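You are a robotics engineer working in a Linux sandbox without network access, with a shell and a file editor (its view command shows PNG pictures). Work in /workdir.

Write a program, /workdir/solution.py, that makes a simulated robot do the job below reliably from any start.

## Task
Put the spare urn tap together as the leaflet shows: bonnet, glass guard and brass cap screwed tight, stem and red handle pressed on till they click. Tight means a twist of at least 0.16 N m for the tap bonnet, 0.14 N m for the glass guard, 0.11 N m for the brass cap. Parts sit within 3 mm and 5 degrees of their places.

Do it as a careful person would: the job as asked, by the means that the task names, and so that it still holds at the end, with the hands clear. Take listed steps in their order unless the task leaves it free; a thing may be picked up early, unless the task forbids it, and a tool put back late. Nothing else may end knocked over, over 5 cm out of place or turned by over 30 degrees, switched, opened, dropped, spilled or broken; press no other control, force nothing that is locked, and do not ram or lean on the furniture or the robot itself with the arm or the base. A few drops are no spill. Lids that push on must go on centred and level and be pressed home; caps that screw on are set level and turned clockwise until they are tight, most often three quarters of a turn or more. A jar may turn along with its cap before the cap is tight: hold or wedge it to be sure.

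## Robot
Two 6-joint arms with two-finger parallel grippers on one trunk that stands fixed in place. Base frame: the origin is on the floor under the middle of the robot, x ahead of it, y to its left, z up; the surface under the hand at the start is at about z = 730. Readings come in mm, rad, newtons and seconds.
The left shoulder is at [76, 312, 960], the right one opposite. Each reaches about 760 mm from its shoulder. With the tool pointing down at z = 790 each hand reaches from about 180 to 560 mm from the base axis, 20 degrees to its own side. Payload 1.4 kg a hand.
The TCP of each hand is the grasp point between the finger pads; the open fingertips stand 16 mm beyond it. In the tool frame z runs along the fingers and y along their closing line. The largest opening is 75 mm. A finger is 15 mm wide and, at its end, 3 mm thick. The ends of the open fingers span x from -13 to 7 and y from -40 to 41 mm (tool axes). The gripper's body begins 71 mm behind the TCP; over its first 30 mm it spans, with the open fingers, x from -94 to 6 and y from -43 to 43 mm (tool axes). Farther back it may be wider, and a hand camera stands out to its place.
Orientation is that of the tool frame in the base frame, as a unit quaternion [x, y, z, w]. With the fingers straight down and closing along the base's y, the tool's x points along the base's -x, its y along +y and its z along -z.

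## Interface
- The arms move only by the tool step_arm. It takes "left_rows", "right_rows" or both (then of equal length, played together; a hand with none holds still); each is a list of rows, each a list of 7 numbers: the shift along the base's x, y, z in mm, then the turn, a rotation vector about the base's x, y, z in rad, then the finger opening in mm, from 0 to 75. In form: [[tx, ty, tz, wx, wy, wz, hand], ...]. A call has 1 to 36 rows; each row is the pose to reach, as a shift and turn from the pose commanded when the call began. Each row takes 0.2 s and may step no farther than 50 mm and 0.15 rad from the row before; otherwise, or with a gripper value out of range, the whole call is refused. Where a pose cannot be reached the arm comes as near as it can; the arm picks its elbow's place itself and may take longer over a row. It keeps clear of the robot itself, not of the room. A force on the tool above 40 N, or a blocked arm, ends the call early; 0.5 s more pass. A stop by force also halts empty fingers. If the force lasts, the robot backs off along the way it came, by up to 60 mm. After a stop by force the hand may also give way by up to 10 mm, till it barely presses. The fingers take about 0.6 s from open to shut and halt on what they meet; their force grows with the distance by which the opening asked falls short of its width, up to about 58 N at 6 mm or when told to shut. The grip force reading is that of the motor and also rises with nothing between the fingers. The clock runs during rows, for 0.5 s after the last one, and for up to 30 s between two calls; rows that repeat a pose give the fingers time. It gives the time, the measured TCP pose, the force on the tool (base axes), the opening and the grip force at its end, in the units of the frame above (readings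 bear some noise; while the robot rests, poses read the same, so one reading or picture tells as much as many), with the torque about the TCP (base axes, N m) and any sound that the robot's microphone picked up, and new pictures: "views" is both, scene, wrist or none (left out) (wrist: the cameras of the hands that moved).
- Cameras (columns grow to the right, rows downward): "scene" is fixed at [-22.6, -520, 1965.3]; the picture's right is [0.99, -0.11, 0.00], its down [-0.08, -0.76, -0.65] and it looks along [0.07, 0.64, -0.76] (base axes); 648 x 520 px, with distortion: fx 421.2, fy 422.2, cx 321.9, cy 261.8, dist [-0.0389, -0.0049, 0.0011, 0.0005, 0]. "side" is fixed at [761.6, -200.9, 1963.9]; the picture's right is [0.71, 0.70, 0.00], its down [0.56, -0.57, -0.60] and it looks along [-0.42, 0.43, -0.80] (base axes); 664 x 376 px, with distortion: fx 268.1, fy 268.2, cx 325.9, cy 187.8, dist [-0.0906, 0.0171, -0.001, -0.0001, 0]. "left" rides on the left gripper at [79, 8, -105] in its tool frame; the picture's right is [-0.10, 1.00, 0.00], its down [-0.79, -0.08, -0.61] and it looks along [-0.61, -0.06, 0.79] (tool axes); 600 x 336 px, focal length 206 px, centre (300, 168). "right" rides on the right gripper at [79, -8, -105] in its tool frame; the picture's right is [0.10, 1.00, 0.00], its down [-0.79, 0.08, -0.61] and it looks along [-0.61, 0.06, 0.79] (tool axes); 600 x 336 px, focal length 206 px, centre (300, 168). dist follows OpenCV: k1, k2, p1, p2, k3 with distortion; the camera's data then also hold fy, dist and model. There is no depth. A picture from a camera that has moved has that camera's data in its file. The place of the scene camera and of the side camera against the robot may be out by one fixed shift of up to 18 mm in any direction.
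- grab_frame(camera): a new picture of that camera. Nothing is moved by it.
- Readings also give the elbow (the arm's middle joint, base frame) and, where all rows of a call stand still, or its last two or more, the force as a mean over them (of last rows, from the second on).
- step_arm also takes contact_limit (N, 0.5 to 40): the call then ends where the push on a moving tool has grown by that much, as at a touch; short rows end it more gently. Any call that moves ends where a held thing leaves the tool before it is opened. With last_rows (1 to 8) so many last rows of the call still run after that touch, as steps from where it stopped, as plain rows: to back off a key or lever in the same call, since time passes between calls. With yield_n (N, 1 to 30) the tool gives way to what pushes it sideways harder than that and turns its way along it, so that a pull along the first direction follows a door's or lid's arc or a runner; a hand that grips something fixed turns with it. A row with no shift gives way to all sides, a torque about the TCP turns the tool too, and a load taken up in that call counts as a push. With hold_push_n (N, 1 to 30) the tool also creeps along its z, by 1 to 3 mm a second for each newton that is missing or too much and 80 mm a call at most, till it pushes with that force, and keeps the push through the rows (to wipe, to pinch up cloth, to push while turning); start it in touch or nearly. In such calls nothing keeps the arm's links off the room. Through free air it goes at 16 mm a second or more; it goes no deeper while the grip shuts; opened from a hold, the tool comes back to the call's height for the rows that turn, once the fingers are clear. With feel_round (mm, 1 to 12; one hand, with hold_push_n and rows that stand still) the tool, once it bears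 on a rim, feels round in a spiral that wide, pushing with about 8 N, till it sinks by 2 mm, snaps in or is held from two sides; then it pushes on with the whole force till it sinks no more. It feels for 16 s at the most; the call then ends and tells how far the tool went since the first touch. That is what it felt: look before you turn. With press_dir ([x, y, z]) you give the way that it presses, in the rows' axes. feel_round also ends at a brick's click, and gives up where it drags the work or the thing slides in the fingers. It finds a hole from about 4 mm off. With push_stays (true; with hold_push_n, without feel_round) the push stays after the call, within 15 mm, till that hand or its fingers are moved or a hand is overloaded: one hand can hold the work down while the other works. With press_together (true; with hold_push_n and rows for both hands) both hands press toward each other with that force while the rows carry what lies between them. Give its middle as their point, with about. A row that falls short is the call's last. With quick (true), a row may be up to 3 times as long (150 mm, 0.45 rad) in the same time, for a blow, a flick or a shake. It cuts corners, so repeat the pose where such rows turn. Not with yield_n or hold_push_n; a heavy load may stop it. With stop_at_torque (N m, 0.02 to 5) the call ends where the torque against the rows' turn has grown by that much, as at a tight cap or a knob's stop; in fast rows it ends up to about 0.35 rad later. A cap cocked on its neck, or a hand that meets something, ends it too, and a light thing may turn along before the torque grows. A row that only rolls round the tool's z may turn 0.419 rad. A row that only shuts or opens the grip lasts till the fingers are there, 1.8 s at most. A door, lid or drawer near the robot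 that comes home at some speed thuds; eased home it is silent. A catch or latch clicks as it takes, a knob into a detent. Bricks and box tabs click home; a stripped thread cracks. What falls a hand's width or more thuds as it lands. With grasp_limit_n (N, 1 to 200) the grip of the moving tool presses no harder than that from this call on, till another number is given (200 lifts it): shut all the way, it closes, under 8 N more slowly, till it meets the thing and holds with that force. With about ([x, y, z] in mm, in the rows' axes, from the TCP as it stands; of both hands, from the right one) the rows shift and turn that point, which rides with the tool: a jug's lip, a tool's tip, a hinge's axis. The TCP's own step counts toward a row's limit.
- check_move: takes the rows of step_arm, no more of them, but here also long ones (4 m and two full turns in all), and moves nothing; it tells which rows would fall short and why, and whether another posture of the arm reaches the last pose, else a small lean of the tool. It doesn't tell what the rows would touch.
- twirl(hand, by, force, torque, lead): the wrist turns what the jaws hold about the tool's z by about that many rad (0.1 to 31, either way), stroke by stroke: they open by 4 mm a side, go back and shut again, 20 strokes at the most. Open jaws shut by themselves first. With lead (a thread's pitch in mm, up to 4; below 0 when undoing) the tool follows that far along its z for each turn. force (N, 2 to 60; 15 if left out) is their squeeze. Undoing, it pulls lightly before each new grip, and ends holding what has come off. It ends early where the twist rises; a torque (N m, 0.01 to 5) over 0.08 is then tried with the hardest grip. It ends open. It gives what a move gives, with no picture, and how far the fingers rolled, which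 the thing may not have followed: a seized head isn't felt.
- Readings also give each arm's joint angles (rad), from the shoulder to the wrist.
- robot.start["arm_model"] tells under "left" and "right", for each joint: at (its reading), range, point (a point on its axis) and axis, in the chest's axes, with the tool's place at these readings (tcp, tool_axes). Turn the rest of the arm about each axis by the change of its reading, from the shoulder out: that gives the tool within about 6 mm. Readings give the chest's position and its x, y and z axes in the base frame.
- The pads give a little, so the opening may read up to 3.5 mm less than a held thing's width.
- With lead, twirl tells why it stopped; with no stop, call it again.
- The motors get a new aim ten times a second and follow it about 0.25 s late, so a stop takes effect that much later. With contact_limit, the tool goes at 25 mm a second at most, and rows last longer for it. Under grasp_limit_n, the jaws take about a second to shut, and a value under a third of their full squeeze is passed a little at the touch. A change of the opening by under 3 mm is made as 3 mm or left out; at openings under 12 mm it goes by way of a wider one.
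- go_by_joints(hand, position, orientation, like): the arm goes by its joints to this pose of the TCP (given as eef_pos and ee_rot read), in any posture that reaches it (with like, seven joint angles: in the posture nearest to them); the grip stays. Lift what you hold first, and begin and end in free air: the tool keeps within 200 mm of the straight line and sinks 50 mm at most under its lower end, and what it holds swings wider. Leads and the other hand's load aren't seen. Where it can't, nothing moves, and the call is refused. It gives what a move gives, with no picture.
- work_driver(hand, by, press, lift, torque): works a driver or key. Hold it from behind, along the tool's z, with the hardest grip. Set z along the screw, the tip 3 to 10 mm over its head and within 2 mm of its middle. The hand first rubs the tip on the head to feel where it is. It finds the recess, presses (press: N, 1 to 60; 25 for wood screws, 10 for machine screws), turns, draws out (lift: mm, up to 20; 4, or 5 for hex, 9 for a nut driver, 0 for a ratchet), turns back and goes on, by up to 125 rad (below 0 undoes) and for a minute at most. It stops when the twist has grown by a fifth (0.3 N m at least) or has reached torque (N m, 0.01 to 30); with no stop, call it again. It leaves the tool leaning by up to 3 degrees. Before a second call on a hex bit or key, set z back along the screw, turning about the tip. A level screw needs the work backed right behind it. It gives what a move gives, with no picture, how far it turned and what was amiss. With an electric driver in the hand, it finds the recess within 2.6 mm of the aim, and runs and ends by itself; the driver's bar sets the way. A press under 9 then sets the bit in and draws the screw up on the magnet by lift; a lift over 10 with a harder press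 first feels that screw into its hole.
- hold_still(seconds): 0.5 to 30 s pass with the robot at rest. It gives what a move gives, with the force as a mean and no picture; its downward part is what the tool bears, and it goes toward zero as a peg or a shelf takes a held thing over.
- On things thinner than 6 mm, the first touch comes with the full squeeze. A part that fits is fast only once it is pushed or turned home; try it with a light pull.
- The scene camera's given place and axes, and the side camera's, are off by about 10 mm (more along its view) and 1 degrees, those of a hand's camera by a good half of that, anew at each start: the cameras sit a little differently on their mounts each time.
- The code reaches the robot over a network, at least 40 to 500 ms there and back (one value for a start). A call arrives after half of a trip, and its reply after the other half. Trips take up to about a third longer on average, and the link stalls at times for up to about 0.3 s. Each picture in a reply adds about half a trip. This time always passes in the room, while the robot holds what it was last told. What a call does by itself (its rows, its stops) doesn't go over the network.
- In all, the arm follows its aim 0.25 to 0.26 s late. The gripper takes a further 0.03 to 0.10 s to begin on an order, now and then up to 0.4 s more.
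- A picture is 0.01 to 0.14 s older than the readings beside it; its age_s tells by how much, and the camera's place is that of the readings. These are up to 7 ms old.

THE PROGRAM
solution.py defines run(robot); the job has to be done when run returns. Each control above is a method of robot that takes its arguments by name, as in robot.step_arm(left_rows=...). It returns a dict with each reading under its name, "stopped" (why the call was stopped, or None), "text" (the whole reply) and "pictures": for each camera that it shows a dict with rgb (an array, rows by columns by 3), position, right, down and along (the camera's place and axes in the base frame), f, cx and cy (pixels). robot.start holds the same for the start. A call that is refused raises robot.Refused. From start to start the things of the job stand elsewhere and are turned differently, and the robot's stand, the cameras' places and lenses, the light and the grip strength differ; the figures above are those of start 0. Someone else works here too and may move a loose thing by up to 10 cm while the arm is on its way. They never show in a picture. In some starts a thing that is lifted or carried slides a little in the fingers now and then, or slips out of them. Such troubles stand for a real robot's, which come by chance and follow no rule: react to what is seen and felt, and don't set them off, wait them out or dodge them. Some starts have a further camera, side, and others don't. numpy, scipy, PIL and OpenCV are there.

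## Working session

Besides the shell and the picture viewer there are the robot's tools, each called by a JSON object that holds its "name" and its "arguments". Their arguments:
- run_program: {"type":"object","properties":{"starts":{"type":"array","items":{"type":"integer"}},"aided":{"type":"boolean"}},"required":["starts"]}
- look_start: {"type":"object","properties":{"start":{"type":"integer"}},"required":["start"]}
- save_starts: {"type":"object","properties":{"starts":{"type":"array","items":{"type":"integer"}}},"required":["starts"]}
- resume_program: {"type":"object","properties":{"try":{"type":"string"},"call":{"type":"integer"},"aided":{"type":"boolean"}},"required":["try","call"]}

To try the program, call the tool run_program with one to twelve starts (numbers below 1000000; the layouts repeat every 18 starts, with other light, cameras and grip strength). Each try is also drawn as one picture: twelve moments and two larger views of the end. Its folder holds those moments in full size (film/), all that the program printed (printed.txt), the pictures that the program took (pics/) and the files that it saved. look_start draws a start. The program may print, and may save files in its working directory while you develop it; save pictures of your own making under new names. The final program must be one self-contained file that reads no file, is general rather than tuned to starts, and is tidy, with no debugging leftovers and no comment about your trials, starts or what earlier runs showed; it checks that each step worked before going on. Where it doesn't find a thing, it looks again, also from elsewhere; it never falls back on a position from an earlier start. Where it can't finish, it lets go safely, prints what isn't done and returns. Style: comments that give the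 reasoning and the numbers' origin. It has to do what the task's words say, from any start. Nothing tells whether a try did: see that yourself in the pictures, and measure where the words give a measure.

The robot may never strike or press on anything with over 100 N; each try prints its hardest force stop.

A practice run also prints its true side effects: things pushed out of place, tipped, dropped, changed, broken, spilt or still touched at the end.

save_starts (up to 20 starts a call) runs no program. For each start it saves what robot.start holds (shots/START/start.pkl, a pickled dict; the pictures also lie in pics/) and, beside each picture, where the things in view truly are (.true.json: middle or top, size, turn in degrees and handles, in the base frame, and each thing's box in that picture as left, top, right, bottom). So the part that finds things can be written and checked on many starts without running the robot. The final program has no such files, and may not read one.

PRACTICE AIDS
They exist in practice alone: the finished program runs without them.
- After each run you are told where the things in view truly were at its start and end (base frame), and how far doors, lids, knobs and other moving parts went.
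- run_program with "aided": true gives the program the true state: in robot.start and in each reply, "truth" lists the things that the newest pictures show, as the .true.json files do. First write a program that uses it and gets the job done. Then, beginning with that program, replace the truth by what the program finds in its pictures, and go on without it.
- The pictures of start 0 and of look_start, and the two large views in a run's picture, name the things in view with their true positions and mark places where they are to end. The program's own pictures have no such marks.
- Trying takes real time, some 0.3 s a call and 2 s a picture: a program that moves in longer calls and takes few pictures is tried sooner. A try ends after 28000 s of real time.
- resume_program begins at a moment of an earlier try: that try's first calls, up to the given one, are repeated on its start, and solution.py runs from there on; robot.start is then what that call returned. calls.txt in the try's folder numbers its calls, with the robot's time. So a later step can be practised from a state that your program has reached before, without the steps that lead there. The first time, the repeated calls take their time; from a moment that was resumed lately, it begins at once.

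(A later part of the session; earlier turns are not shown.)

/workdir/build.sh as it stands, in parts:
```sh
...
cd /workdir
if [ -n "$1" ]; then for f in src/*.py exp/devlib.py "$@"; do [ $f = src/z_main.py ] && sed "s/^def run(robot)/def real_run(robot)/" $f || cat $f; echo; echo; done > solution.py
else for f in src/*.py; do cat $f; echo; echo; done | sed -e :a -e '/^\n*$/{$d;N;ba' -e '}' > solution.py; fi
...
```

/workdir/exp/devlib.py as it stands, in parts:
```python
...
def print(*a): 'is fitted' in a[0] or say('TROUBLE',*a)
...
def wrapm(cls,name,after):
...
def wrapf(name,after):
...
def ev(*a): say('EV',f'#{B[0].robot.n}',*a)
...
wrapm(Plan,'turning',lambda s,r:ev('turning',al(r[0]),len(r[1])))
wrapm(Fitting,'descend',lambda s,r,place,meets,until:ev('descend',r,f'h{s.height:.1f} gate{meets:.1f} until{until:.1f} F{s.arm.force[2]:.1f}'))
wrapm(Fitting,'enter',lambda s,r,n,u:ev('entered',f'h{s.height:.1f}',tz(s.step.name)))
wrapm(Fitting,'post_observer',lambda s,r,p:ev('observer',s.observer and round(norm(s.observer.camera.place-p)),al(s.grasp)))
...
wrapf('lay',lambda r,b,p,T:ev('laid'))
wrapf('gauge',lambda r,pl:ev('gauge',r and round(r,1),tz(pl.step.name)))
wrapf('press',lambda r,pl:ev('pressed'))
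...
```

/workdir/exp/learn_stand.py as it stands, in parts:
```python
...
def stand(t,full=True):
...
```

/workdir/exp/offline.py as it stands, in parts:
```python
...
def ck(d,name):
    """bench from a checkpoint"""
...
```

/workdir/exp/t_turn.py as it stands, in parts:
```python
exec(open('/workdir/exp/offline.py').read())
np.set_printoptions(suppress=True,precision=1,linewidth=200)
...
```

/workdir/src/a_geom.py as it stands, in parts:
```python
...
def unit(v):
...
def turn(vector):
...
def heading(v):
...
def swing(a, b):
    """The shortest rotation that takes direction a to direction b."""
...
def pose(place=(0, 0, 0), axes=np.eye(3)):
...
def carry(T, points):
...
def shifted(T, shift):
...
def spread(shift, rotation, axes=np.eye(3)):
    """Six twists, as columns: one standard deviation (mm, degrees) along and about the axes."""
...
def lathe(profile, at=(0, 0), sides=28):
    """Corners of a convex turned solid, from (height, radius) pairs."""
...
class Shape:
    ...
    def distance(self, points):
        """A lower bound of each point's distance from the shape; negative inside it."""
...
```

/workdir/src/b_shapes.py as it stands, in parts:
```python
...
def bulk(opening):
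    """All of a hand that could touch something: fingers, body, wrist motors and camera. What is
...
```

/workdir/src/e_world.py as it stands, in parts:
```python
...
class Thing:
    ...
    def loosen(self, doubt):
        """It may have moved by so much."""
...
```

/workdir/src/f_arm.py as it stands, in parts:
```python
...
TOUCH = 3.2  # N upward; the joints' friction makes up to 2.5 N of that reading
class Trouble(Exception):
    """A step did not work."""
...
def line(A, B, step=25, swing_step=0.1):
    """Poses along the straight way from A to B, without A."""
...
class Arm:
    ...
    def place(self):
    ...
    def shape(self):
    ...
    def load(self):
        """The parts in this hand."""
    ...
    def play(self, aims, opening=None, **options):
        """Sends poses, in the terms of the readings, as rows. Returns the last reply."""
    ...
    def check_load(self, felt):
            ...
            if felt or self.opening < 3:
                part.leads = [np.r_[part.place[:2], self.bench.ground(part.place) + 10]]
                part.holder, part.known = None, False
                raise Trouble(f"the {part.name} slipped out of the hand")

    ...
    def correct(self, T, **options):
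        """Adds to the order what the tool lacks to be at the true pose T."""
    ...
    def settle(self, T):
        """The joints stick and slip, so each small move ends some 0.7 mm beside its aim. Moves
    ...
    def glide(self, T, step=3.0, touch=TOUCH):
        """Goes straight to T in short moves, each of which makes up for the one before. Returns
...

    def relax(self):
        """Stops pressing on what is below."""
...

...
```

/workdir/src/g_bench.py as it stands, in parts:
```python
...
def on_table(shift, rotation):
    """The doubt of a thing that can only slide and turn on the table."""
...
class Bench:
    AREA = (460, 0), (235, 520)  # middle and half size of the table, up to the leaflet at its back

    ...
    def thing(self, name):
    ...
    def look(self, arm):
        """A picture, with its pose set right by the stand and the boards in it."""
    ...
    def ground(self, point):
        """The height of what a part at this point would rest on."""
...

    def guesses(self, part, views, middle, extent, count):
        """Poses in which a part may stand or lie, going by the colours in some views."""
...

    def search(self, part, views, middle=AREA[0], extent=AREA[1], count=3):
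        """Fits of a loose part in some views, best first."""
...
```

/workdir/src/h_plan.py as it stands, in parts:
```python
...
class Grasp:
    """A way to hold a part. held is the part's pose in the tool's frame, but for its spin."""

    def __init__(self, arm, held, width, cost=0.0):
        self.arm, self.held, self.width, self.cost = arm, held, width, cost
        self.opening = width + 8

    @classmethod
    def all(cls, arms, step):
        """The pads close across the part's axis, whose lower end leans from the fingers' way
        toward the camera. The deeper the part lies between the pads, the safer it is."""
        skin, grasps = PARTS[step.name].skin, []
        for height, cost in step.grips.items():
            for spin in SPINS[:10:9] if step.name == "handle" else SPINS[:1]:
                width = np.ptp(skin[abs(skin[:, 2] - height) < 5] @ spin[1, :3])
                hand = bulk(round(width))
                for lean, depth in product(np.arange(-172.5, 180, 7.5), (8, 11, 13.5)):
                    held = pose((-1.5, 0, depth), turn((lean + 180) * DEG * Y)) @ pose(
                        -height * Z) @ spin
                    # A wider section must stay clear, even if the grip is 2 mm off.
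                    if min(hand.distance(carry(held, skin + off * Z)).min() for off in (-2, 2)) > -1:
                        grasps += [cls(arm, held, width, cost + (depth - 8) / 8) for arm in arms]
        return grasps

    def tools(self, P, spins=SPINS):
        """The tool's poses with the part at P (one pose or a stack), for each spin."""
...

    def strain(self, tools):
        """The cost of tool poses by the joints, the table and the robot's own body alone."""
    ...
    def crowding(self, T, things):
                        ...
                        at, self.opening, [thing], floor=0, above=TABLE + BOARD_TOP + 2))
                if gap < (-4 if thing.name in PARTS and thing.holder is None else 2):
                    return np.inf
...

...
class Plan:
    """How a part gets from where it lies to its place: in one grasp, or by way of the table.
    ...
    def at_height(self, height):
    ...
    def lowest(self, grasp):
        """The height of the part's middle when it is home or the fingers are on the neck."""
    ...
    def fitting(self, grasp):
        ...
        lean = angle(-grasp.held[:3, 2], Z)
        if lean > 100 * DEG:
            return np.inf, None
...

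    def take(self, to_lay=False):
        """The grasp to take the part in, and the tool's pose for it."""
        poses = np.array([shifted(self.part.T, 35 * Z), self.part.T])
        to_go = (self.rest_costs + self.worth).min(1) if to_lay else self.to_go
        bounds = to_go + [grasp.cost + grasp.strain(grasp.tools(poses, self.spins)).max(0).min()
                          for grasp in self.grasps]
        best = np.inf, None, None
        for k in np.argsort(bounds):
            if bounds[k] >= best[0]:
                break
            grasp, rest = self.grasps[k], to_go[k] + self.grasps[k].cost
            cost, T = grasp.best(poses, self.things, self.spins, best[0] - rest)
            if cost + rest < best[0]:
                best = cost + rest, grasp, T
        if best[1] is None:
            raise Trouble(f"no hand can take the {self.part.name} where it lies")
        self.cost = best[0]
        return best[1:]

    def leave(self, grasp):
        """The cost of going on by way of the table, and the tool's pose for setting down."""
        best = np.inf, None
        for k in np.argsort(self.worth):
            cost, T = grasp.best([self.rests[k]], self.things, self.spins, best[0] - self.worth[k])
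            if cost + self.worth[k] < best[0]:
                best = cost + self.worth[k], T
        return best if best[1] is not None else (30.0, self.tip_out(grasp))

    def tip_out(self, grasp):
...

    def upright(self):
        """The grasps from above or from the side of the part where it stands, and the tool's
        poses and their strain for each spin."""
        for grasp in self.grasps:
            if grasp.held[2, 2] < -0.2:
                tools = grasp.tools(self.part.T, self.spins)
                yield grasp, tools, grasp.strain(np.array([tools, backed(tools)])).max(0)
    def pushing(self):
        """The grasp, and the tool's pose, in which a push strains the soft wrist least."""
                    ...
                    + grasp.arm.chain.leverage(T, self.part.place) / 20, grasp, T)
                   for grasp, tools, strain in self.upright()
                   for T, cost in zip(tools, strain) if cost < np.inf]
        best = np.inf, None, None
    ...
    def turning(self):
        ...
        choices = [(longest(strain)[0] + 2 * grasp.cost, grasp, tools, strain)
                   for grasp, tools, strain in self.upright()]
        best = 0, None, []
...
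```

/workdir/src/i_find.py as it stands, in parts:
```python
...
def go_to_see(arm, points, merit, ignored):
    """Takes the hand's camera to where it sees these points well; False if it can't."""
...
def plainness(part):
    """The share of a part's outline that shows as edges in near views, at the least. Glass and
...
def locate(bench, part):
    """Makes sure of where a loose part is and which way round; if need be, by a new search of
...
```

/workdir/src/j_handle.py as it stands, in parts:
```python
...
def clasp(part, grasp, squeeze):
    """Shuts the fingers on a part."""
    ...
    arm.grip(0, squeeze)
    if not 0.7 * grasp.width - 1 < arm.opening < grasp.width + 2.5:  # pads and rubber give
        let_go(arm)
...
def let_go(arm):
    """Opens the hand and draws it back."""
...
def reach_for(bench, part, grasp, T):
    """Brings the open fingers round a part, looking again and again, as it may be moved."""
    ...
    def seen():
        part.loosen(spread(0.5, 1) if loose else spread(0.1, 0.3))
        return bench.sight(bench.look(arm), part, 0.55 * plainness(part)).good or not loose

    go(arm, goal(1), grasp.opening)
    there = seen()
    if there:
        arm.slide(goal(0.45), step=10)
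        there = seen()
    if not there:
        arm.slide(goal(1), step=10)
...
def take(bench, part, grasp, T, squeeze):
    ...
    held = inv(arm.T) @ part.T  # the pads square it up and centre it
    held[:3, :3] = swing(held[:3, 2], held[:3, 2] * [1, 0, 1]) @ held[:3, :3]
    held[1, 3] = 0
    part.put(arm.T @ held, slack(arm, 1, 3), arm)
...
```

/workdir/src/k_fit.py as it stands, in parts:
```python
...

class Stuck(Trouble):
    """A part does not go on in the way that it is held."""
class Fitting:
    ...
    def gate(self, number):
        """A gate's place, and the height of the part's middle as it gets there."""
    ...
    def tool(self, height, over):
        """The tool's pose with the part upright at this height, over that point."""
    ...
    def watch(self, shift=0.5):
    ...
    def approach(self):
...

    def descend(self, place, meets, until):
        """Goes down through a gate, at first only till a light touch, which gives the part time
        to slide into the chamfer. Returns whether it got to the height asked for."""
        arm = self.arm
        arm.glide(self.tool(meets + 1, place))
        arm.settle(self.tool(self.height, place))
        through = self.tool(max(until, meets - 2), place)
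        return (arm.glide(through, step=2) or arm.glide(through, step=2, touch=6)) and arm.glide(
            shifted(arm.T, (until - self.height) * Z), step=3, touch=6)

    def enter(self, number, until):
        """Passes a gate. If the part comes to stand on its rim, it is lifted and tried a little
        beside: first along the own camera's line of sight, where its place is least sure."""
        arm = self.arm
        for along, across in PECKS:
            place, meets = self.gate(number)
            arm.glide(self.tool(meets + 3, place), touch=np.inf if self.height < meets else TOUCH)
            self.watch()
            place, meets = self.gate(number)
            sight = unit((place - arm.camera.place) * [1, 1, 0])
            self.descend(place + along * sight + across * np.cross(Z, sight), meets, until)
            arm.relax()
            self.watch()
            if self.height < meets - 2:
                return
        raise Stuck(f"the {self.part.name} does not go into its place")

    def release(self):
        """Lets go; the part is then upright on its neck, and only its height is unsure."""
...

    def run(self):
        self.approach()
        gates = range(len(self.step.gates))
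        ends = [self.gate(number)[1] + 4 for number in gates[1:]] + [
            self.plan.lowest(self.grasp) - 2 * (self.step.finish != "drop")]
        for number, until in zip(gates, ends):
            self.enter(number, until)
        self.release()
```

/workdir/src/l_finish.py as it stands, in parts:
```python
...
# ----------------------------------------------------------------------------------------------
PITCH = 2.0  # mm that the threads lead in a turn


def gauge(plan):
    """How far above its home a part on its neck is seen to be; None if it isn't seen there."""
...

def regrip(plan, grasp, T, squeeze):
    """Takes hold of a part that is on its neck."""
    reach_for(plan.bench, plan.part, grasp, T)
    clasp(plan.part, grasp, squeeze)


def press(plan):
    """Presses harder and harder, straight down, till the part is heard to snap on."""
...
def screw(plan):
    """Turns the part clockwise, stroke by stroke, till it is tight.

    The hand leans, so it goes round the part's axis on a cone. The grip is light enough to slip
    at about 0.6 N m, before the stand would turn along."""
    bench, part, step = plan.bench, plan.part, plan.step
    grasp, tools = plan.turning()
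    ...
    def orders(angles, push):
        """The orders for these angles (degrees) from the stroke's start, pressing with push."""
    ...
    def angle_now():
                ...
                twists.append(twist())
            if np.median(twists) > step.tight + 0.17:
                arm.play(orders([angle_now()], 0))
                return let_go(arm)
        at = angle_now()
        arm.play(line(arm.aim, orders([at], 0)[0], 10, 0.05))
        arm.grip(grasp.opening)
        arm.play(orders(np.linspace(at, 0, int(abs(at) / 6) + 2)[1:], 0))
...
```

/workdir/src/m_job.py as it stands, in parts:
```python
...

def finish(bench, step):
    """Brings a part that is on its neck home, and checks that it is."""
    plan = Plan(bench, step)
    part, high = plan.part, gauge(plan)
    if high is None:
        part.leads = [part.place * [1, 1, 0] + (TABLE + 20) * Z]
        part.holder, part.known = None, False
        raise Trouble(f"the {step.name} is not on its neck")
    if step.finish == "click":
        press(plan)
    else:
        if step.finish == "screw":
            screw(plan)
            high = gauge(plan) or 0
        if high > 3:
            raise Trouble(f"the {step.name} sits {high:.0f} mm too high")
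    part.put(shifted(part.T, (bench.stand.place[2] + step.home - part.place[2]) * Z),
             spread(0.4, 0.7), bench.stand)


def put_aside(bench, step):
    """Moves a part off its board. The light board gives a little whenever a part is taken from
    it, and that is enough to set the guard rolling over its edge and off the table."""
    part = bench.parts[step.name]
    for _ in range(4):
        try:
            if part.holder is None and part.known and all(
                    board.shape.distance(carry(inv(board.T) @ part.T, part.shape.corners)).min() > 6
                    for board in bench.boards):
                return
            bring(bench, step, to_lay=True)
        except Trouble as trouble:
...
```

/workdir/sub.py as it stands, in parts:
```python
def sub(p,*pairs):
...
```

```bash
cd /workdir; cat > exp/t_desc.py <<'E'
import re,sys,glob
for d in sum((sorted(glob.glob(f'/workdir/runs/{r}*')) for r in sys.argv[1:]),[]):
    part='';steps=[]
    for l in open(d+'/out.txt',errors='ignore'):
        if l.startswith('EV ====='): part=l.split()[-1]
        m=re.search(r'#\d+ t\d+ step .* p \[(.*?)\] F \[(.*?)\]',l)
        if m: steps.append(([float(x) for x in m.group(1).split()],[float(x) for x in m.group(2).split()]))
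        if 'sight' in l and steps and not l.startswith('EV'): steps=[]
        m=re.search(r'descend (\w+) h([\d.]+) gate([\d.]+) until([\d.]+)',l)
        if m:
            h,g,u=map(float,m.groups()[1:]);z1=steps[-1][0][2]
            seq=[(p[2]-z1+h-g,F[2]) for p,F in steps]
            c=[f'{a:.0f}:{F:.0f}' for a,F in seq if F>3.2]
            if c: print(d[-7:].replace('start','s'),part[:4],m.group(1)[0],f'end{h-g:.1f}/{u-g:.0f}',' '.join(c))
E
python3 exp/t_desc.py 021 022 | sort -k2,2 -s | awk '{k=$2; if(k!=p){printf "\n%s: ",k;p=k}; $2=""; printf "%s |",$0}' | cut -c1-1500
```

```text
bonn: _s0  F end-4.8/-11 -5:7 |_s1  F end-6.9/-11 -5:6 -7:13 |_s4  F end-4.9/-11 -5:7 |s13  F end-6.4/-11 -2:6 -6:10 |s14  F end-5.2/-11 -5:12 |s15  F end-4.7/-11 -5:8 |_s6  F end-4.8/-11 -5:7 |
bush: _s0  T end-5.7/-6 -5:4 |s15  F end-2.3/-4 -2:7 |s15  F end-2.5/-4 -2:6 |s15  F end-1.9/-4 -1:6 -1:5 -2:6 |s15  F end-3.9/-4 -3:5 -4:5 -4:7 |s15  F end-2.4/-4 -2:6 -2:6 |s15  F end-3.9/-4 -2:4 -2:4 -3:5 -4:7 |s15  F end-2.5/-4 -2:6 -2:8 |s15  T end-4.0/-4 -4:6 |
cap: _s0  F end-7.6/-12 -2:4 -3:4 -8:10 |_s1  F end-6.2/-12 -6:8 |_s4  F end-6.7/-12 -7:7 |s13  F end-6.7/-12 -7:8 |s14  F end2.0/-12 3:5 3:6 2:7 |s14  F end-0.2/-12 2:8 1:8 0:5 -0:9 |s14  F end-0.6/-12 1:5 1:7 1:3 1:8 1:6 -0:7 -1:10 |s14  F end-1.0/-12 0:4 0:5 -1:5 -1:7 |s14  F end-0.3/-12 1:6 0:5 -0:6 -0:7 |s14  F end-1.8/-12 2:4 1:4 0:5 -0:5 -1:5 -1:4 -2:7 |s14  F end-0.7/-12 1:6 1:6 1:5 0:6 -0:4 -1:7 |s14  F end-2.9/-12 -2:4 -2:6 -3:9 |s14  F end-2.1/-12 3:4 3:3 -2:6 -2:7 |s14  F end-4.1/-12 -2:4 -3:5 -4:8 |s14  F end-1.1/-13 1:5 0:5 -1:5 -1:6 |s14  F end-3.5/-13 -2:4 -4:8 |s14  F end-5.4/-13 -3:4 -4:5 -5:13 |s15  F end-6.8/-12 -7:8 |_s6  F end-7.3/-12 -2:6 -6:6 -7:8 |
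guar: _s0  F end-6.4/-12 -4:4 -5:6 -6:16 |_s1  F end-6.8/-12 -2:6 -3:5 -7:10 |_s4  F end-5.7/-12 -2:4 -2:4 -2:5 -3:6 -5:4 -6:8 |s13  F end-6.0/-12 -3:4 -6:7 |s14  F end-6.1/-12 -2:6 -3:6 -6:10 |s15  F end-7.1/-12 -5:5 -7:14 |_s6  F end-6.5/-12 -2:3 -4:6 -6:9 |
hand: _s0  T end-13.9/-15 -14:4 -14:4 |_s1  T end-13.8/-15 -13:4 -14:4 -14:4 |_s4  T end-13.6/-15 -13:4 |s13  F end-13.5/-16 -14:6 |s14  F end-13.9/-16 -14:5 -14:8 |s15  F end-13.9/-15 -14:6 |_s6  F end-13.9/-15 -13:5 -13:5 -14:7 |
seat: _s4  F end-4.7/-12 -3:4 -5:6 |s13  T end-7.0/-7 -7:4 |s14  F end-2.9/-10 -2:5 -3:6 |s15  T end-7.1/-9 -6:3 -7:5 |_s6  F end-1.2/-7 -1:5 -1:7 |
spri: _s6  T end-35.9/-36 -36:3 |
stem: _s0  T end-17.2/-19 -17:4 -17:4 -17:4 |_s1  T end-17.1/-19 -2:4 -2:4 |_s2  F end-2.7/-19 -1:4 -1:4 -1:4 -2:4 -3:10 |_s2  F end-2.0/-19 -1:5 -2:8 |_s2  F end-1.1/-19 1:4 -0:5 -1:6 -1:7 |_s2  F end-3.0/-19 -0:4 -2:6 -3:9 |_s2  F end-0.8/-19 -0:4 -1:6 -1:6 -1:6 |_s2  F end-1.0/-19 -1:5 -1:4 -1:3 -1:7 |_s2  F end-3.1/-19 -0:4 -0:4 -1:4 -2:5 -3:8 |_s2  F end-1.3/-19 0:4 0:5 -0:6 -1:5 -1:4 -1:7 |_s2  F end-1.5/-19 -0:4 -1:6 -2:7 |_s2  F end-1.3/-19 1:5 1:4 -0:4 -1:7 |_s2  F end-0.6/-19 0:4 -1:6 |_s2  F end-2.4/-19 0:4 -0:6 -0:5 -1:5 -2:5 -2:8 |_s2  F end-2.4/-19 -1:4 -2:7 |_s2  F end-1.6/-19 0:6 0:5 -1:4 -2:6 |_s2  F end-3.2/-19 -1:5 -2:6 -3:9 |_s2  F end-1.3/-19 1:5 0:4 0:4 0:5 -1:4 -1:6 -1:9 |_s2  F end-2.0/-19 -2:6 |_s2  F end-2.4/-20 -0:3 -1:4 -2:10 |_s2  F end-2.1/-20 -1:4 -2:9 |_s2  F end-2.9/-19 -1:4 -1:4 -2:4 -3:7 |_s2  F end-1.6/-19 -1:5 -1:4 -2:7 |_s2  F end-2.6/-19 -1:4 -2:4 -3:6 |_s2  F end-2.1/-19 -1:5 -2:8 |_s2  F end-3.8/-19 -2:4 -2:6 -4:9 |_s2  F end-3.2/-19 -1:4 -1:4 -2:5 -3:7 |_s2  F end-0.9/-19 -1:6 |_s2  F end-2.7/-19 -1:5 -2:4 -3:7 |_s2  F end-2.6/-19 1:4 -0:3 -1:4 -1:4 -2:5 -3:9 |_s2  F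 end-3.3/-19 -1:3 -3:4 -3:10 |_s2  F end-2.6/-19 -1:3 -1:5 -2:5 -3:8 |_s2  F end-1.7/-19 0:5 -1:5 -1:4 -2:7 |_s2  F end-3.6/-19 -0:4 -1:4 -2:4 -3:5 -4:12 |_s2  F end-3.9/-19 -1:4 -2:6 -4:9 |_s2  F end-2.7/-19 -1:4 -2:5 -3:8 |_s2  F end-2.8/-19 -1:4 -3:8 |_s2  F end-1.2/-19 -1:6 |_s2  F end-3.8/-19 -2:4 -3:5 -4:8 |_s2  F end-3.7/-19 -2:6 -4:11 |_s2  F end-3.2/-19 -0:4 -1:5 
tube: _s0  F end-3.8/-10 -4:9 |_s4  F end-4.8/-11 -5:7 |s13  F end-3.0/-10 -3:6 |s13  T end-10.6/-10 -11:4 -11:5 |s15  F end-6.3/-11 -4:6 -5:5 -6:11 |
```

```bash
cd /workdir; grep -a "EV\|TROUBLE\|TRUTH" runs/022_start2/out.txt | sed 's/  */ /g; s/\[ /[/g' | cut -c1-140 | head -12; grep -ah "TRUTH moved" runs/0[12]*/out.txt | python3 -c "
import sys,re,numpy as np
S=set()
for l in sys.stdin:
    a,b=[np.array(eval(x)) for x in re.findall(r'\[.*?\]',l)]
    if a[2]<765 and b[2]<765 and np.hypot(*(a-b)[:2])>35: S.add((l.split('moved')[1].split('[')[0].split()[-1],tuple(a.astype(int).tolist()),tuple(b.astype(int).tolist())))
print(sorted(S))"; python3 - <<'E'
import json,glob,numpy as np
for s in range(18):
    f=sorted(glob.glob(f'/workdir/shots/{s}/pics/*scene*.true.json'))[0];T=json.load(open(f))
    T=T if isinstance(T,list) else T.get('things',T)
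    xs=[(t['centre'][0],t['name'].split()[-1]) for t in T if t.get('centre') and t['centre'][2]<800 and 'stand' not in t['name']]
    print(s,max(xs),min(xs),[(t['centre'],t.get('size'),t.get('yaw')) for t in T if 'leaf' in t['name']][:1],end=' | ')
E
```

```text
EV ===== seat
EV #52 located [648. 185. 741.] [-2. 0.9 1.1] tilt89:90 z10
EV #52 take l a128 [6. 0. 6.] w21 cost8.0
 TRUTH moved silicone seat [648.0, 185.0, 740.0] [717.0, 128.0, 741.0] tilt 90
TROUBLE Setback: the seat is not where it was.
TROUBLE Setback: the seat is not in sight.
TROUBLE Setback: the seat is not in sight.
TROUBLE Setback: the seat is not in sight.
TROUBLE Setback: the seat is not in sight.
TROUBLE Setback: the seat is not in sight.
TROUBLE Setback: the seat is not in sight.
TROUBLE Giving up: the seat is not in sight. Not fitted: seat, stem, spring, bonnet, handle, bush, tube, guard, cap.
[('board', (510, -267, 744), (491, -308, 744)), ('board', (527, -227, 744), (510, -267, 744)), ('board', (568, -150, 744), (527, -227, 744)), ('board', (574, -200, 744), (557, -285, 744)), ('bonnet', (629, 242, 755), (655, 195, 750)), ('bush', (480, -228, 745), (462, -269, 745)), ('bush', (504, -184, 745), (480, -228, 745)), ('bush', (543, -289, 741), (545, -375, 740)), ('bush', (546, -107, 745), (504, -184, 745)), ('cap', (487, -271, 746), (483, -359, 746)), ('guard', (423, -268, 750), (404, -306, 750)), ('guard', (440, -213, 750), (423, -268, 750)), ('guard', (481, -134, 750), (440, -213, 750)), ('guard', (524, -494, 744), (594, -1235, 14)), ('guard', (533, -172, 752), (510, -307, 752)), ('guard', (602, -273, 751), (524, -494, 744)), ('handle', (305, -175, 737), (374, -215, 737)), ('seat', (588, 267, 752), (531, 270, 752)), ('seat', (648, 185, 740), (717, 128, 741)), ('spring', (581, 342, 746), (612, 288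, 746)), ('spring', (581, 342, 746), (640, 307, 746)), ('spring', (607, 313, 746), (540, 294, 746))]
0 (608.0, 'spring') (407.0, 'bonnet') [] | 1 (588.0, 'seat') (422.0, 'cap') [] | 2 (648.0, 'seat') (411.0, 'handle') [] | 3 (666.0, 'guard') (481.0, 'handle') [] | 4 (608.0, 'guard') (404.0, 'seat') [] | 5 (571.0, 'handle') (411.0, 'bonnet') [] | 6 (632.0, 'bonnet') (476.0, 'cap') [] | 7 (593.0, 'cap') (403.0, 'bonnet') [] | 8 (607.0, 'guard') (411.0, 'stem') [] | 9 (626.0, 'stem') (481.0, 'guard') [] | 10 (672.0, 'stem') (487.0, 'cap') [] | 11 (610.0, 'guard') (476.0, 'tube') [] | 12 (662.0, 'seat') (499.0, 'handle') [] | 13 (629.0, 'bonnet') (473.0, 'tube') [] | 14 (631.0, 'bonnet') (410.0, 'cap') [] | 15 (624.0, 'bonnet') (398.0, 'seat') [] | 16 (607.0, 'guard') (422.0, 'cap') [] | 17 (641.0, 'stem') (476.0, 'bonnet') [] | 
```

```bash
cd /workdir; export OMP_NUM_THREADS=1; cat > exp/t_far.py <<'E'
exec(open('/workdir/exp/offline.py').read())
np.set_printoptions(suppress=True,precision=1,linewidth=200)
b=ck('022_start2','survey')
print([(t.name,t.place.round(0),round(heading(t.T[:3,0])/DEG)) for t in (b.stand,*b.boards)])
for nm in sys.argv[1:]:
  st=next(s for s in STEPS if s.name==nm);p=b.parts[nm];pl=Plan(b,st);T0=p.T
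  for xy in ((690,128),(717,128),(717,250),(745,250),(700,-250),(730,-250)):
    out=[]
    for yaw in range(0,360,30):
        R=turn(yaw*DEG*Z)@turn(np.pi/2*Y)@turn(np.pi/2*Z);p.put(pose([*xy,730-(p.shape.corners@R[2]).min()],R),spread(1,1))
        try: g,T=pl.take();out.append(f'{pl.cost:.0f}')
        except Trouble: out.append('-')
    print(nm,xy,' '.join(out),flush=True)
  p.put(T0,spread(1,1))
E
time python3 exp/t_far.py seat stem; python3 - <<'E'
import json,glob
f=sorted(glob.glob('/workdir/shots/2/pics/*scene*.true.json'))[0];T=json.load(open(f));T=T if isinstance(T,list) else T.get('things',T)
print([ {k:v for k,v in t.items() if k in('name','centre','size','yaw')} for t in T if t['centre'][0]>640])
E
```

```text
[('stand', array([513., -38., 730.]), -180), ('board', array([518., 201., 730.]), 0), ('board', array([ 519., -252.,  730.]), 0)]
seat (690, 128) - 12 - - 12 5 - 6 - - - 8
seat (717, 128) - - - - - 6 - - - - - -
seat (717, 250) 10 11 - - - 5 5 6 - - - 9
seat (745, 250) - - - - - - - - - - - -
seat (700, -250) 9 8 - - 6 5 5 5 7 - 12 10
seat (730, -250) - - - - - 7 12 6 - - - -
stem (690, 128) - - 8 5 - 3 - - 5 8 - 8
stem (717, 128) - - - - - 4 - - - - - -
stem (717, 250) 8 - 9 - - 4 3 - 5 - - 8
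stem (745, 250) - - - - - - - - - - - -
stem (700, -250) 8 8 - 8 4 4 3 3 - 5 9 8
stem (730, -250) - - - - 5 - 4 4 - - - -
[{'name': 'silicone seat', 'centre': [648.0, 185.0, 740.0], 'size': [21.0, 21.0, 28.0], 'yaw': -92.0}]
real	0m34.936s
user	0m34.431s
sys	0m0.113s
```

```bash
cd /workdir; for p in seat stem spring bonnet handle bush tube guard cap; do echo $p: $(for d in runs/021_start* runs/022_start*; do grep -a "^EV" $d/out.txt | awk -v p=$p '/=====/{on=($3==p)} on&&/entered/{l=$4" "$5} END{print l}' | sed 's/true(.*,z/z/'; done); done; echo; for d in runs/021_start* runs/022_start*; do echo $d $(grep -a "^EV" $d/out.txt | awk '/=====/{on=($3=="handle")} on&&/entered|gauge|pushing/{print $3,$4,$5,$6,$7,$8}' | sed 's/true([^ ]* //; s/tilt.*//'); done | cut -c6-; tail -30 runs/022_start13/printed.txt; cat runs/022_start13/calls.txt | tail -3
```

```text
seat: h90.6 z92 h92.1 z93 h87.6 z91 h87.6 z89 h90.8 z91 h92.2 z93 h90.8 z91 h91.1 z92
stem: h105.5 z106 h105.2 z106 h105.2 z106 h105.9 z106 h105.2 z106 h105.5 z106 h105.5 z106
spring: h104.8 z106 h104.9 z105 h104.8 z106 h105.1 z105 h104.7 z105 h105.5 z106 h104.7 z105
bonnet: h103.2 z104 h103.1 z104 h103.2 z104 h103.1 z104 h103.5 z104 h103.5 z104 h103.4 z104
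handle: h147.6 z148 h147.9 z148 h147.5 z148 h147.6 z148 h147.6 z148 h147.4 z148 h147.9 z148
bush: h93.8 z94 h93.1 z94 h92.8 z93 h94.1 z95 h92.2 z93 h95.1 z96 h94.3 z95
tube: h132.4 z132 h132.3 z133 h132.1 z133 h132.2 z132 h131.9 z132 h140.5 z142 h132.3 z133
guard: h135.2 z136 h135.8 z136 h136.3 z137 h135.5 z136 h135.5 z136 h135.4 z136 h135.6 z137
cap: h181.2 z182 h181.0 z182 h181.0 z182 h180.8 z182 h184.4 z186 h180.9 z182 h181.1 z182

021_start0 entered h147.6 yaw-180 gauge 0.9 yaw-180 pushing r a30 [ 1. 0.
021_start1 entered h147.9 yaw3 gauge 1.0 yaw4 pushing l a45 [ 2. 0.
021_start2
021_start4 entered h147.5 yaw-2 gauge 1.5 yaw-2 pushing r a38 [ 2. 0.
022_start13 entered h147.6 yaw-180 gauge 0.8 yaw-180 pushing l a15 [-0. 0. 13.]
022_start14 entered h147.6 yaw-179 gauge 1.2 yaw-179 pushing r a30 [ 1. 0.
022_start15 entered h147.4 yaw0 gauge 0.4 yaw-1 pushing r a22 [ 0. 0.
022_start2
022_start6 entered h147.9 yaw179 gauge 1.4 yaw179 pushing r a30 [ 1. 0.
022_start7
1147 1516.2 s grab_frame
1148 1520.4 s step_arm
1149 1521.6 s step_arm
```

```bash
cd /workdir; cat sub.py; cat > /tmp/ed.py <<'E'
from sub import *
sub('src/g_bench.py','AREA = (460, 0), (235, 520)  # middle and half size of the table, up to the leaflet at its back',
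 'AREA = (485, 0), (265, 520)  # middle and half size of the table, as far as the hands reach')
sub('src/f_arm.py','''    def relax(self):''','''    def sink(self, T, step, push):
        """Goes straight down to T, unless that takes more than this push. Near a touch only the
        height is ordered: sideways orders would pile up, and then flick the tool aside."""
        touched = np.inf
        for _ in range(int((self.place[2] - T[2, 3]) / step) + 12):
            left = self.place[2] - T[2, 3]
            if left < 0.6 or self.force[2] > push:
                break
            if self.force[2] > TOUCH:
                touched = self.place[2]
            if self.place[2] > touched - 2:
                self.play([shifted(self.aim, -1.2 * Z)])
            else:
                self.correct(shifted(T, max(0, left - step) * Z))
        return self.force[2] <= push

    def relax(self):''')
between('src/k_fit.py','PECKS =','class Stuck','''# Tries, in mm along and across the own camera's line of sight, along which it judges worst. The
# tightest gate, the bush's, takes a part from about half a millimetre off.
PECKS = [(0, 0), (0, 0), (0.9, 0), (-0.9, 0), (0, 0.9), (0, -0.9), (1.8, 0), (-1.8, 0), (0, 1.7),
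         (0, -1.7), (2.8, 0), (-2.8, 0)]
PITCH, THREAD = 2.0, 6.0  # mm that the threads lead in a turn, and in all


''')
between('src/k_fit.py','    def descend(','    def release(','''    def descend(self, place, meets, until):
        """Goes down through a gate. A few newtons slide a part into the chamfer; much more than
        half the squeeze would turn it between the pads."""
        arm, push = self.arm, min(6, 0.45 * self.step.squeeze)
        if arm.glide(self.tool(meets + 1, place)):
            arm.settle(self.tool(self.height, place))
        if arm.sink(self.tool(max(until, meets - 3), place), 2, push):
            arm.sink(shifted(arm.T, (until - self.height) * Z), 3, push)
        arm.relax()

    def enter(self, number, rest, beyond):
        """Passes a gate, after which the part is to come to rest at that height; it is pushed a
        little beyond. If it comes to stand on the rim, it is lifted and tried a little beside."""
        arm = self.arm
        for along, across in PECKS:
            place, meets = self.gate(number)
            arm.glide(self.tool(meets + 3, place), touch=np.inf if self.height < meets else TOUCH)
            self.watch()
            place, meets = self.gate(number)
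            sight = unit((place - arm.camera.place) * [1, 1, 0])
            self.descend(place + along * sight + across * np.cross(Z, sight), meets, rest - beyond)
            self.watch()
            if self.height < meets - min(5, 0.6 * (meets - rest)) and norm(
                    (self.part.place - self.gate(number)[0])[:2]) < 3:
                return
        raise Stuck(f"the {self.part.name} does not go into its place")

''')
between('src/k_fit.py','    def run(self):',None,'''    def run(self):
        self.approach()
        last, finish = len(self.step.gates) - 1, self.step.finish
        for number in range(last):
            self.enter(number, self.gate(number + 1)[1] + 4, 0)
        self.enter(last, self.plan.lowest(self.grasp) + THREAD * (finish == "screw"),
                   {"drop": 0, "click": 2, "screw": THREAD}[finish])
        self.release()
''')
sub('src/l_finish.py','''PITCH = 2.0  # mm that the threads lead in a turn


''','')
E
python3 /tmp/ed.py; head -8 src/l_finish.py
```

```text
def sub(p,*pairs):
    p='/workdir/'+p;s=open(p).read()
    for a,b in zip(pairs[::2],pairs[1::2]):
        assert s.count(a)==1,(p,a,s.count(a))
        s=s.replace(a,b)
    open(p,'w').write(s)
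def between(p,a,b,new):
    p='/workdir/'+p;s=open(p).read();i=s.index(a);j=s.index(b,i) if b else len(s)
    open(p,'w').write(s[:i]+new+s[j:])
# ----------------------------------------------------------------------------------------------
# Pressing and screwing a part home, and checking it
# ----------------------------------------------------------------------------------------------
def gauge(plan):
    """How far above its home a part on its neck is seen to be; None if it isn't seen there."""
    bench, part, step = plan.bench, plan.part, plan.step
    top = max(part.place[2] - bench.stand.place[2], step.home) + 4
    heights = np.arange(step.home, top, 4)
```

```bash
cd /workdir; cat > /tmp/ed.py <<'E'
from sub import *
between('src/l_finish.py','def gauge(plan)','def regrip(','''def gauge(plan, anew=False, strict=1.0):
    """How far above its home a part on its neck is seen to be; None if it isn't seen there. With
    anew, the cameras don't look from where they are."""
    bench, part, step = plan.bench, plan.part, plan.step
    heights = np.arange(step.home, max(part.place[2] - bench.stand.place[2], step.home) + 4, 4)
    points = carry(plan.at_height(step.home), lathe([(part.shape.corners[:, 2].max(), 8)], sides=8))
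    least = strict * (0.3 if part.name == "spring" else 0.4)  # an empty neck gives up to 0.15

    def seen(arm):
        doubt = spread([0.3, 0.3, 3 + len(heights)], 1)
        part.put(plan.at_height(heights.mean()), doubt, bench.stand)
        return bench.sight(bench.look(arm), part, least, map(plan.at_height, heights)).good

    def merit(sights):
        return np.exp(-((sights[:, 2] + 0.55) / 0.3) ** 2)  # some 35 degrees down

    arms = sorted(bench.arms, key=lambda arm: norm(arm.camera.place - part.place))
    near = [arm for arm in arms if norm(arm.camera.place - part.place) < 240 and not anew]
    if any(map(seen, near)) or any(
            go_to_see(arm, points, merit, bench.parts.values()) and seen(arm) for arm in arms):
        return part.place[2] - bench.stand.place[2] - step.home
    return None


''')
sub('src/l_finish.py','''    reach_for(plan.bench, plan.part, grasp, T)
    clasp(plan.part, grasp, squeeze)
''','''    reach_for(plan.bench, plan.part, grasp, T)
    clasp(plan.part, grasp, squeeze)
    plan.bench.stand.loosen(on_table(2, 3))  # what comes next may shift it
''',
'''    The hand leans, so it goes round the part's axis on a cone. The grip is light enough to slip
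    at about 0.6 N m, before the stand would turn along."""''',
'''    The hand leans, so it goes round the part's axis on a cone. The grip is light enough to slip
    at about 0.6 N m, before the stand would turn along. A hand that meets something feels a twist
    too, so only one that comes early in a stroke counts."""''',
'''            if np.median(twists) > step.tight + 0.17:
                arm.play(orders([angle_now()], 0))
                return let_go(arm)
''','''            if np.median(twists) > step.tight + 0.17:
                if at < 35:
                    arm.play(line(arm.aim, orders([angle_now()], 0)[0], 10, 0.05))
                    return let_go(arm)
                stroke = max(40, int(at) - 20)
''')
between('src/m_job.py','def finish(','def put_aside(','''def finish(bench, step):
    """Brings a part that is on its neck home, and checks that it is."""
    plan = Plan(bench, step)
    part, high = plan.part, gauge(plan)
    if high is None:
        on_neck = part.T
        lose(bench, part)
        try:
            locate(bench, part)
        except Trouble:  # it is nowhere else, so a poorer sight of it on the neck will do
            part.put(on_neck, spread(1, 1), bench.stand)
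            high = gauge(plan, strict=0.6)
    if high is None:
        if part.holder is not None:
            lose(bench, part)
        raise Trouble(f"the {step.name} is not on its neck")
    if step.finish == "click":
        press(plan)
    else:
        if step.finish == "screw":
            screw(plan)
            high = gauge(plan) or 0
        if high > 3 and (gauge(plan, anew=True) or 0) > 3:
            if step.finish == "drop":  # it is taken off, to be fitted anew
                take(bench, part, *plan.pushing(), step.squeeze)
            raise Trouble(f"the {step.name} sits {high:.0f} mm too high")
    part.put(shifted(part.T, (bench.stand.place[2] + step.home - part.place[2]) * Z),
             spread(0.4, 0.7), bench.stand)


''')
sub('src/m_job.py','lose(bench, part)\n        try','bench.lose(part)\n        try','            lose(bench, part)','            bench.lose(part)')
sub('src/f_arm.py','''                part.leads = [np.r_[part.place[:2], self.bench.ground(part.place) + 10]]
                part.holder, part.known = None, False
''','''                self.bench.lose(part)
''')
sub('src/g_bench.py','''    def guesses(self''','''    def lose(self, part):
        """Gives up what is known of a part, but that it may have fallen from there."""
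        part.leads = [np.r_[part.place[:2], self.ground(part.place) + 10]]
        part.holder, part.known = None, False

    def guesses(self''')
sub('src/j_handle.py','''        part.loosen(spread(0.5, 1) if loose else spread(0.1, 0.3))
        return bench.sight(bench.look(arm), part, 0.55 * plainness(part)).good or not loose
''','''        part.loosen(spread(0.5, 1) if loose else spread(0.1, 0.3))
        view = bench.look(arm)
        if bench.sight(view, part, 0.55 * plainness(part)).good or not loose:
            return True
        # It may have rolled; and with no fixture in sight, the hand may be a centimetre off.
        part.loosen(spread([5, 5, 2], 3))
        starts = [shifted(part.T, shift) for shift in box((-9, 0, 9), (-9, 0, 9), (0,))]
        return bench.sight(view, part, 0.8 * plainness(part), starts).good
''','''    if not 0.7 * grasp.width - 1 < arm.opening < grasp.width + 2.5:  # pads and rubber give''',
'''    if not grasp.least < arm.opening < grasp.width + 2.5:''',
'''    held[:3, :3] = swing(held[:3, 2], held[:3, 2] * [1, 0, 1]) @ held[:3, :3]
''','''    square = [0, 1, 0] if abs(held[1, 2]) > 0.9 else [1, 0, 1]
    held[:3, :3] = swing(held[:3, 2], held[:3, 2] * square) @ held[:3, :3]
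''')
sub('src/h_plan.py','''        self.opening = width + 8
''','''        self.opening = width + 8
        # Pads and rubber give, and a part that is met at a slant turns.
        self.least = 0.7 * width - 1 if abs(held[1, 2]) < 0.3 else 4
''','''    def tools(self, P''','''    @classmethod
    def askew(cls, arms, shape):
        """Grasps that meet a part at a slant or on its ends, to fetch it where no other fits."""
        grasps = []
        for lean, skew in product(np.arange(-165, 180, 15), (20, -20, 40, -40, 65, -65, 90)):
            held = pose((-1.5, 0, 10), turn(skew * DEG * Z) @ turn(lean * DEG * Y))
            points = carry(held, shape.skin)
            points = points[(abs(points[:, 0] + 4) < 12) & (points[:, 2] < 17)]
            width = 2 * abs(points[:, 1]).max()
            if width < 62 and bulk(round(width)).distance(carry(held, shape.skin)).min() > -1:
                cost = 4 * abs(np.sin(2 * skew * DEG))
                grasps += [cls(arm, held, width, cost) for arm in arms]
        return grasps

    def tools(self, P''',
'''                if gap < (-4 if''','''                if thing.holder is not None and norm((thing.place - T[:3, 3])[:2]) > 35:
                    gap -= 6  # the other neck's parts are near the hand's top, which strays more
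                if gap < (-4 if''',
'''        if lean > 100 * DEG:''','''        if lean > 100 * DEG or abs(grasp.held[1, 2]) > 0.3:''')
between('src/h_plan.py','    def take(self','    def leave(','''    def take(self, to_lay=False):
        """The grasp to take the part in, and the tool's pose for it."""
        best = self.cheapest(
            self.grasps, (self.rest_costs + self.worth).min(1) if to_lay else self.to_go)
        if best[1] is None:
            grasps = Grasp.askew(self.bench.arms, self.part.shape)
            best = self.cheapest(grasps, np.zeros(len(grasps)))
        if best[1] is None:
            raise Trouble(f"no hand can take the {self.part.name} where it lies")
        self.cost = best[0]
        return best[1:]

    def cheapest(self, grasps, to_go):
        """The least cost of taking the part and going on, with that grasp and the tool's pose."""
        poses = np.array([shifted(self.part.T, 35 * Z), self.part.T])
        bounds = to_go + [grasp.cost + grasp.strain(grasp.tools(poses, self.spins)).max(0).min()
                          for grasp in grasps]
        best = np.inf, None, None
        for k in np.argsort(bounds):
            if bounds[k] >= best[0]:
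                break
            grasp, rest = grasps[k], to_go[k] + grasps[k].cost
            cost, T = grasp.best(poses, self.things, self.spins, best[0] - rest)
            if cost + rest < best[0]:
                best = cost + rest, grasp, T
        return best

''')
sub('src/h_plan.py','''    def upright(self):
        """The grasps from above or from the side of the part where it stands, and the tool's
        poses and their strain for each spin."""''','''    def upright(self, P):
        """The grasps from above or from the side of the part as it stands at P, and the tool's
        poses and their strain for each spin."""''','tools = grasp.tools(self.part.T, self.spins)','tools = grasp.tools(P, self.spins)',
'''                   for grasp, tools, strain in self.upright()
''','''                   for grasp, tools, strain in self.upright(self.part.T)
''','''for grasp, tools, strain in self.upright()]''','''for grasp, tools, strain in self.upright(self.at_height(self.step.home - 2))]''')
sub('exp/devlib.py',"wrapm(Fitting,'enter',lambda s,r,n,u:","wrapm(Fitting,'enter',lambda s,r,*a:","wrapf('gauge',lambda r,pl:","wrapf('gauge',lambda r,pl,*a:",
"ev('descend',r,f'h{s.height:.1f} gate{meets:.1f} until{until:.1f} F{s.arm.force[2]:.1f}')","ev('descend',s.height<meets-2.5,f'h{s.height:.1f} gate{meets:.1f} until{until:.1f}')")
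E
python3 /tmp/ed.py; grep -n "Fit(thing.shape, \[\]" -B6 -A8 src/g_bench.py | head -30; export OMP_NUM_THREADS=1; time python3 exp/t_far.py seat stem
```

```text
90-
91-    def sight(self, view, thing, least=0.4, starts=(None,)):
92-        """Learns from a thing's edges in a view, if they are where they can be."""
93-        depth = carry(inv(self.stage(view).T), thing.place)[2]
94-        if not thing.known or depth < 40 or not view.within(
95-                view.project(thing.place), -view.f * thing.shape.radius / depth / 2):
96:            return Fit(thing.shape, [], thing.T, np.eye(6), reaches=())
97-        fit = max((self.world.fit(thing, view, start) for start in starts),
98-                  key=lambda fit: fit.support)
99-        fit.good = fit.support >= least and fit.seen >= 0.15
100-        if fit.good:
101-            self.world.learn(thing, view.camera, fit, thing.holder is view.arm)
102-        return fit
103-
104-    def look(self, arm):
[('stand', array([513., -38., 730.]), -180), ('board', array([518., 201., 730.]), 0), ('board', array([ 519., -252.,  730.]), 0)]
seat (690, 128) 5 12 - - 12 5 5 6 - - - 8
seat (717, 128) - - - - - 6 - - - - - -
seat (717, 250) 10 11 - - - 5 5 6 - - - 9
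seat (745, 250) - - - - - - - - - - - -
seat (700, -250) 9 8 - 1 6 5 5 5 7 1 12 10
seat (730, -250) 7 - - - - 7 12 6 - - - -
stem (690, 128) - - 8 5 - 3 - - 5 8 - 8
stem (717, 128) - - - - - 4 - - - - - -
stem (717, 250) 8 - 9 - - 4 3 - 5 - - 8
stem (745, 250) - - - - - - - - - - - -
stem (700, -250) 8 8 - 8 4 4 3 3 - 5 9 8
stem (730, -250) - - - - 5 - 4 4 - - - -
real	0m46.661s
user	0m46.360s
sys	0m0.114s
```

```bash
cd /workdir; cat > /tmp/ed.py <<'E'
from sub import *
sub('src/h_plan.py','product(np.arange(-165, 180, 15), (20, -20, 40, -40, 65, -65, 90)):','product(np.arange(-177, 180, 4), range(-75, 91, 15)):','held = pose((-1.5, 0, 10), turn(skew','held = pose((-1.5, 0, 13), turn(skew','abs(held[1, 2]) < 0.3 else 4','abs(held[1, 2]) < 0.2 else 4','abs(grasp.held[1, 2]) > 0.3:','abs(grasp.held[1, 2]) > 0.5:')
E
python3 /tmp/ed.py; export OMP_NUM_THREADS=1; sed -i 's/((690,128),(717,128),(717,250),(745,250),(700,-250),(730,-250))/((690,128),(717,128),(717,250),(730,-250))/' exp/t_far.py; time python3 exp/t_far.py seat stem; cat exp/t_plan.py | head -30
```

```text
[('stand', array([513., -38., 730.]), -180), ('board', array([518., 201., 730.]), 0), ('board', array([ 519., -252.,  730.]), 0)]
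seat (690, 128) 5 12 2 4 12 5 5 6 2 4 2 8
seat (717, 128) - - - - - 6 - - - - - 4
seat (717, 250) 10 11 2 5 1 5 5 6 2 5 1 9
seat (730, -250) 15 2 - - - 7 12 6 - - - 4
stem (690, 128) 5 - 8 5 5 3 5 - 5 8 5 8
stem (717, 128) - - - - - 4 - - - - - -
stem (717, 250) 8 5 9 - 5 4 3 5 5 - 5 8
stem (730, -250) - 9 - - 5 - 4 4 - - - -
exec(open('/workdir/exp/offline.py').read())
import time
for s in [int(a) for a in sys.argv[1].split(',')]:
    b,vs=load(f'007_start{s}');tr=vs[-1].truth;off=offset(b,tr)
    f=f'/tmp/parts{s}.pkl'
    if not os.path.exists(f):
        D={}
        for n in ['handle','bush','cap','bonnet','seat','stem','guard','tube','spring']:
            p=b.parts[n];t=tr[NAMES[n]];c=t['centre']+off;fits=[f_ for f_ in b.search(p,vs,c[:2],(45,45)) if abs(angle(f_.T[:3,2],Z)/DEG-t['tilt'])<20 and norm(f_.T[:3,3]-c)<6]
            D[n]=fits[0].T if fits and t['tilt']>3 else pose(c)
        pickle.dump(D,open(f,'wb'))
    for n,T in pickle.load(open(f,'rb')).items(): b.parts[n].put(T,spread(1,1))
    print('start',s,b.stand.place.round(),heading(b.stand.T[:3,0])//DEG)
    def d(g): return f'{g.arm.side[0]} a{(np.arctan2(-g.held[0,2],-g.held[2,2]))/DEG:.0f} c{g.cost:.1f}'
    for st in STEPS:
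        t0=time.time();pl=Plan(b,st);p=pl.part
        try:
            g,T=pl.take();k=pl.grasps.index(g);direct=pl.final[k]<=pl.to_go[k]
            kb=np.argmin(pl.final)
            print(f'  {st.name:7s} tilt{angle(p.T[:3,2],Z)/DEG:4.0f} cost{pl.cost:5.1f} {d(g)}', 'direct' if direct else 'via', f'final{pl.final[k]:.1f} best {d(pl.grasps[kb])} {pl.final[kb]:.1f}',f'{time.time()-t0:.1f}s',flush=True)
        except Trouble as e: print('  ',e,pl.final.min())
        p.put(pl.at_height(st.home),spread(1,1),b.stand)
real	1m28.758s
user	1m28.039s
sys	0m0.214s
```

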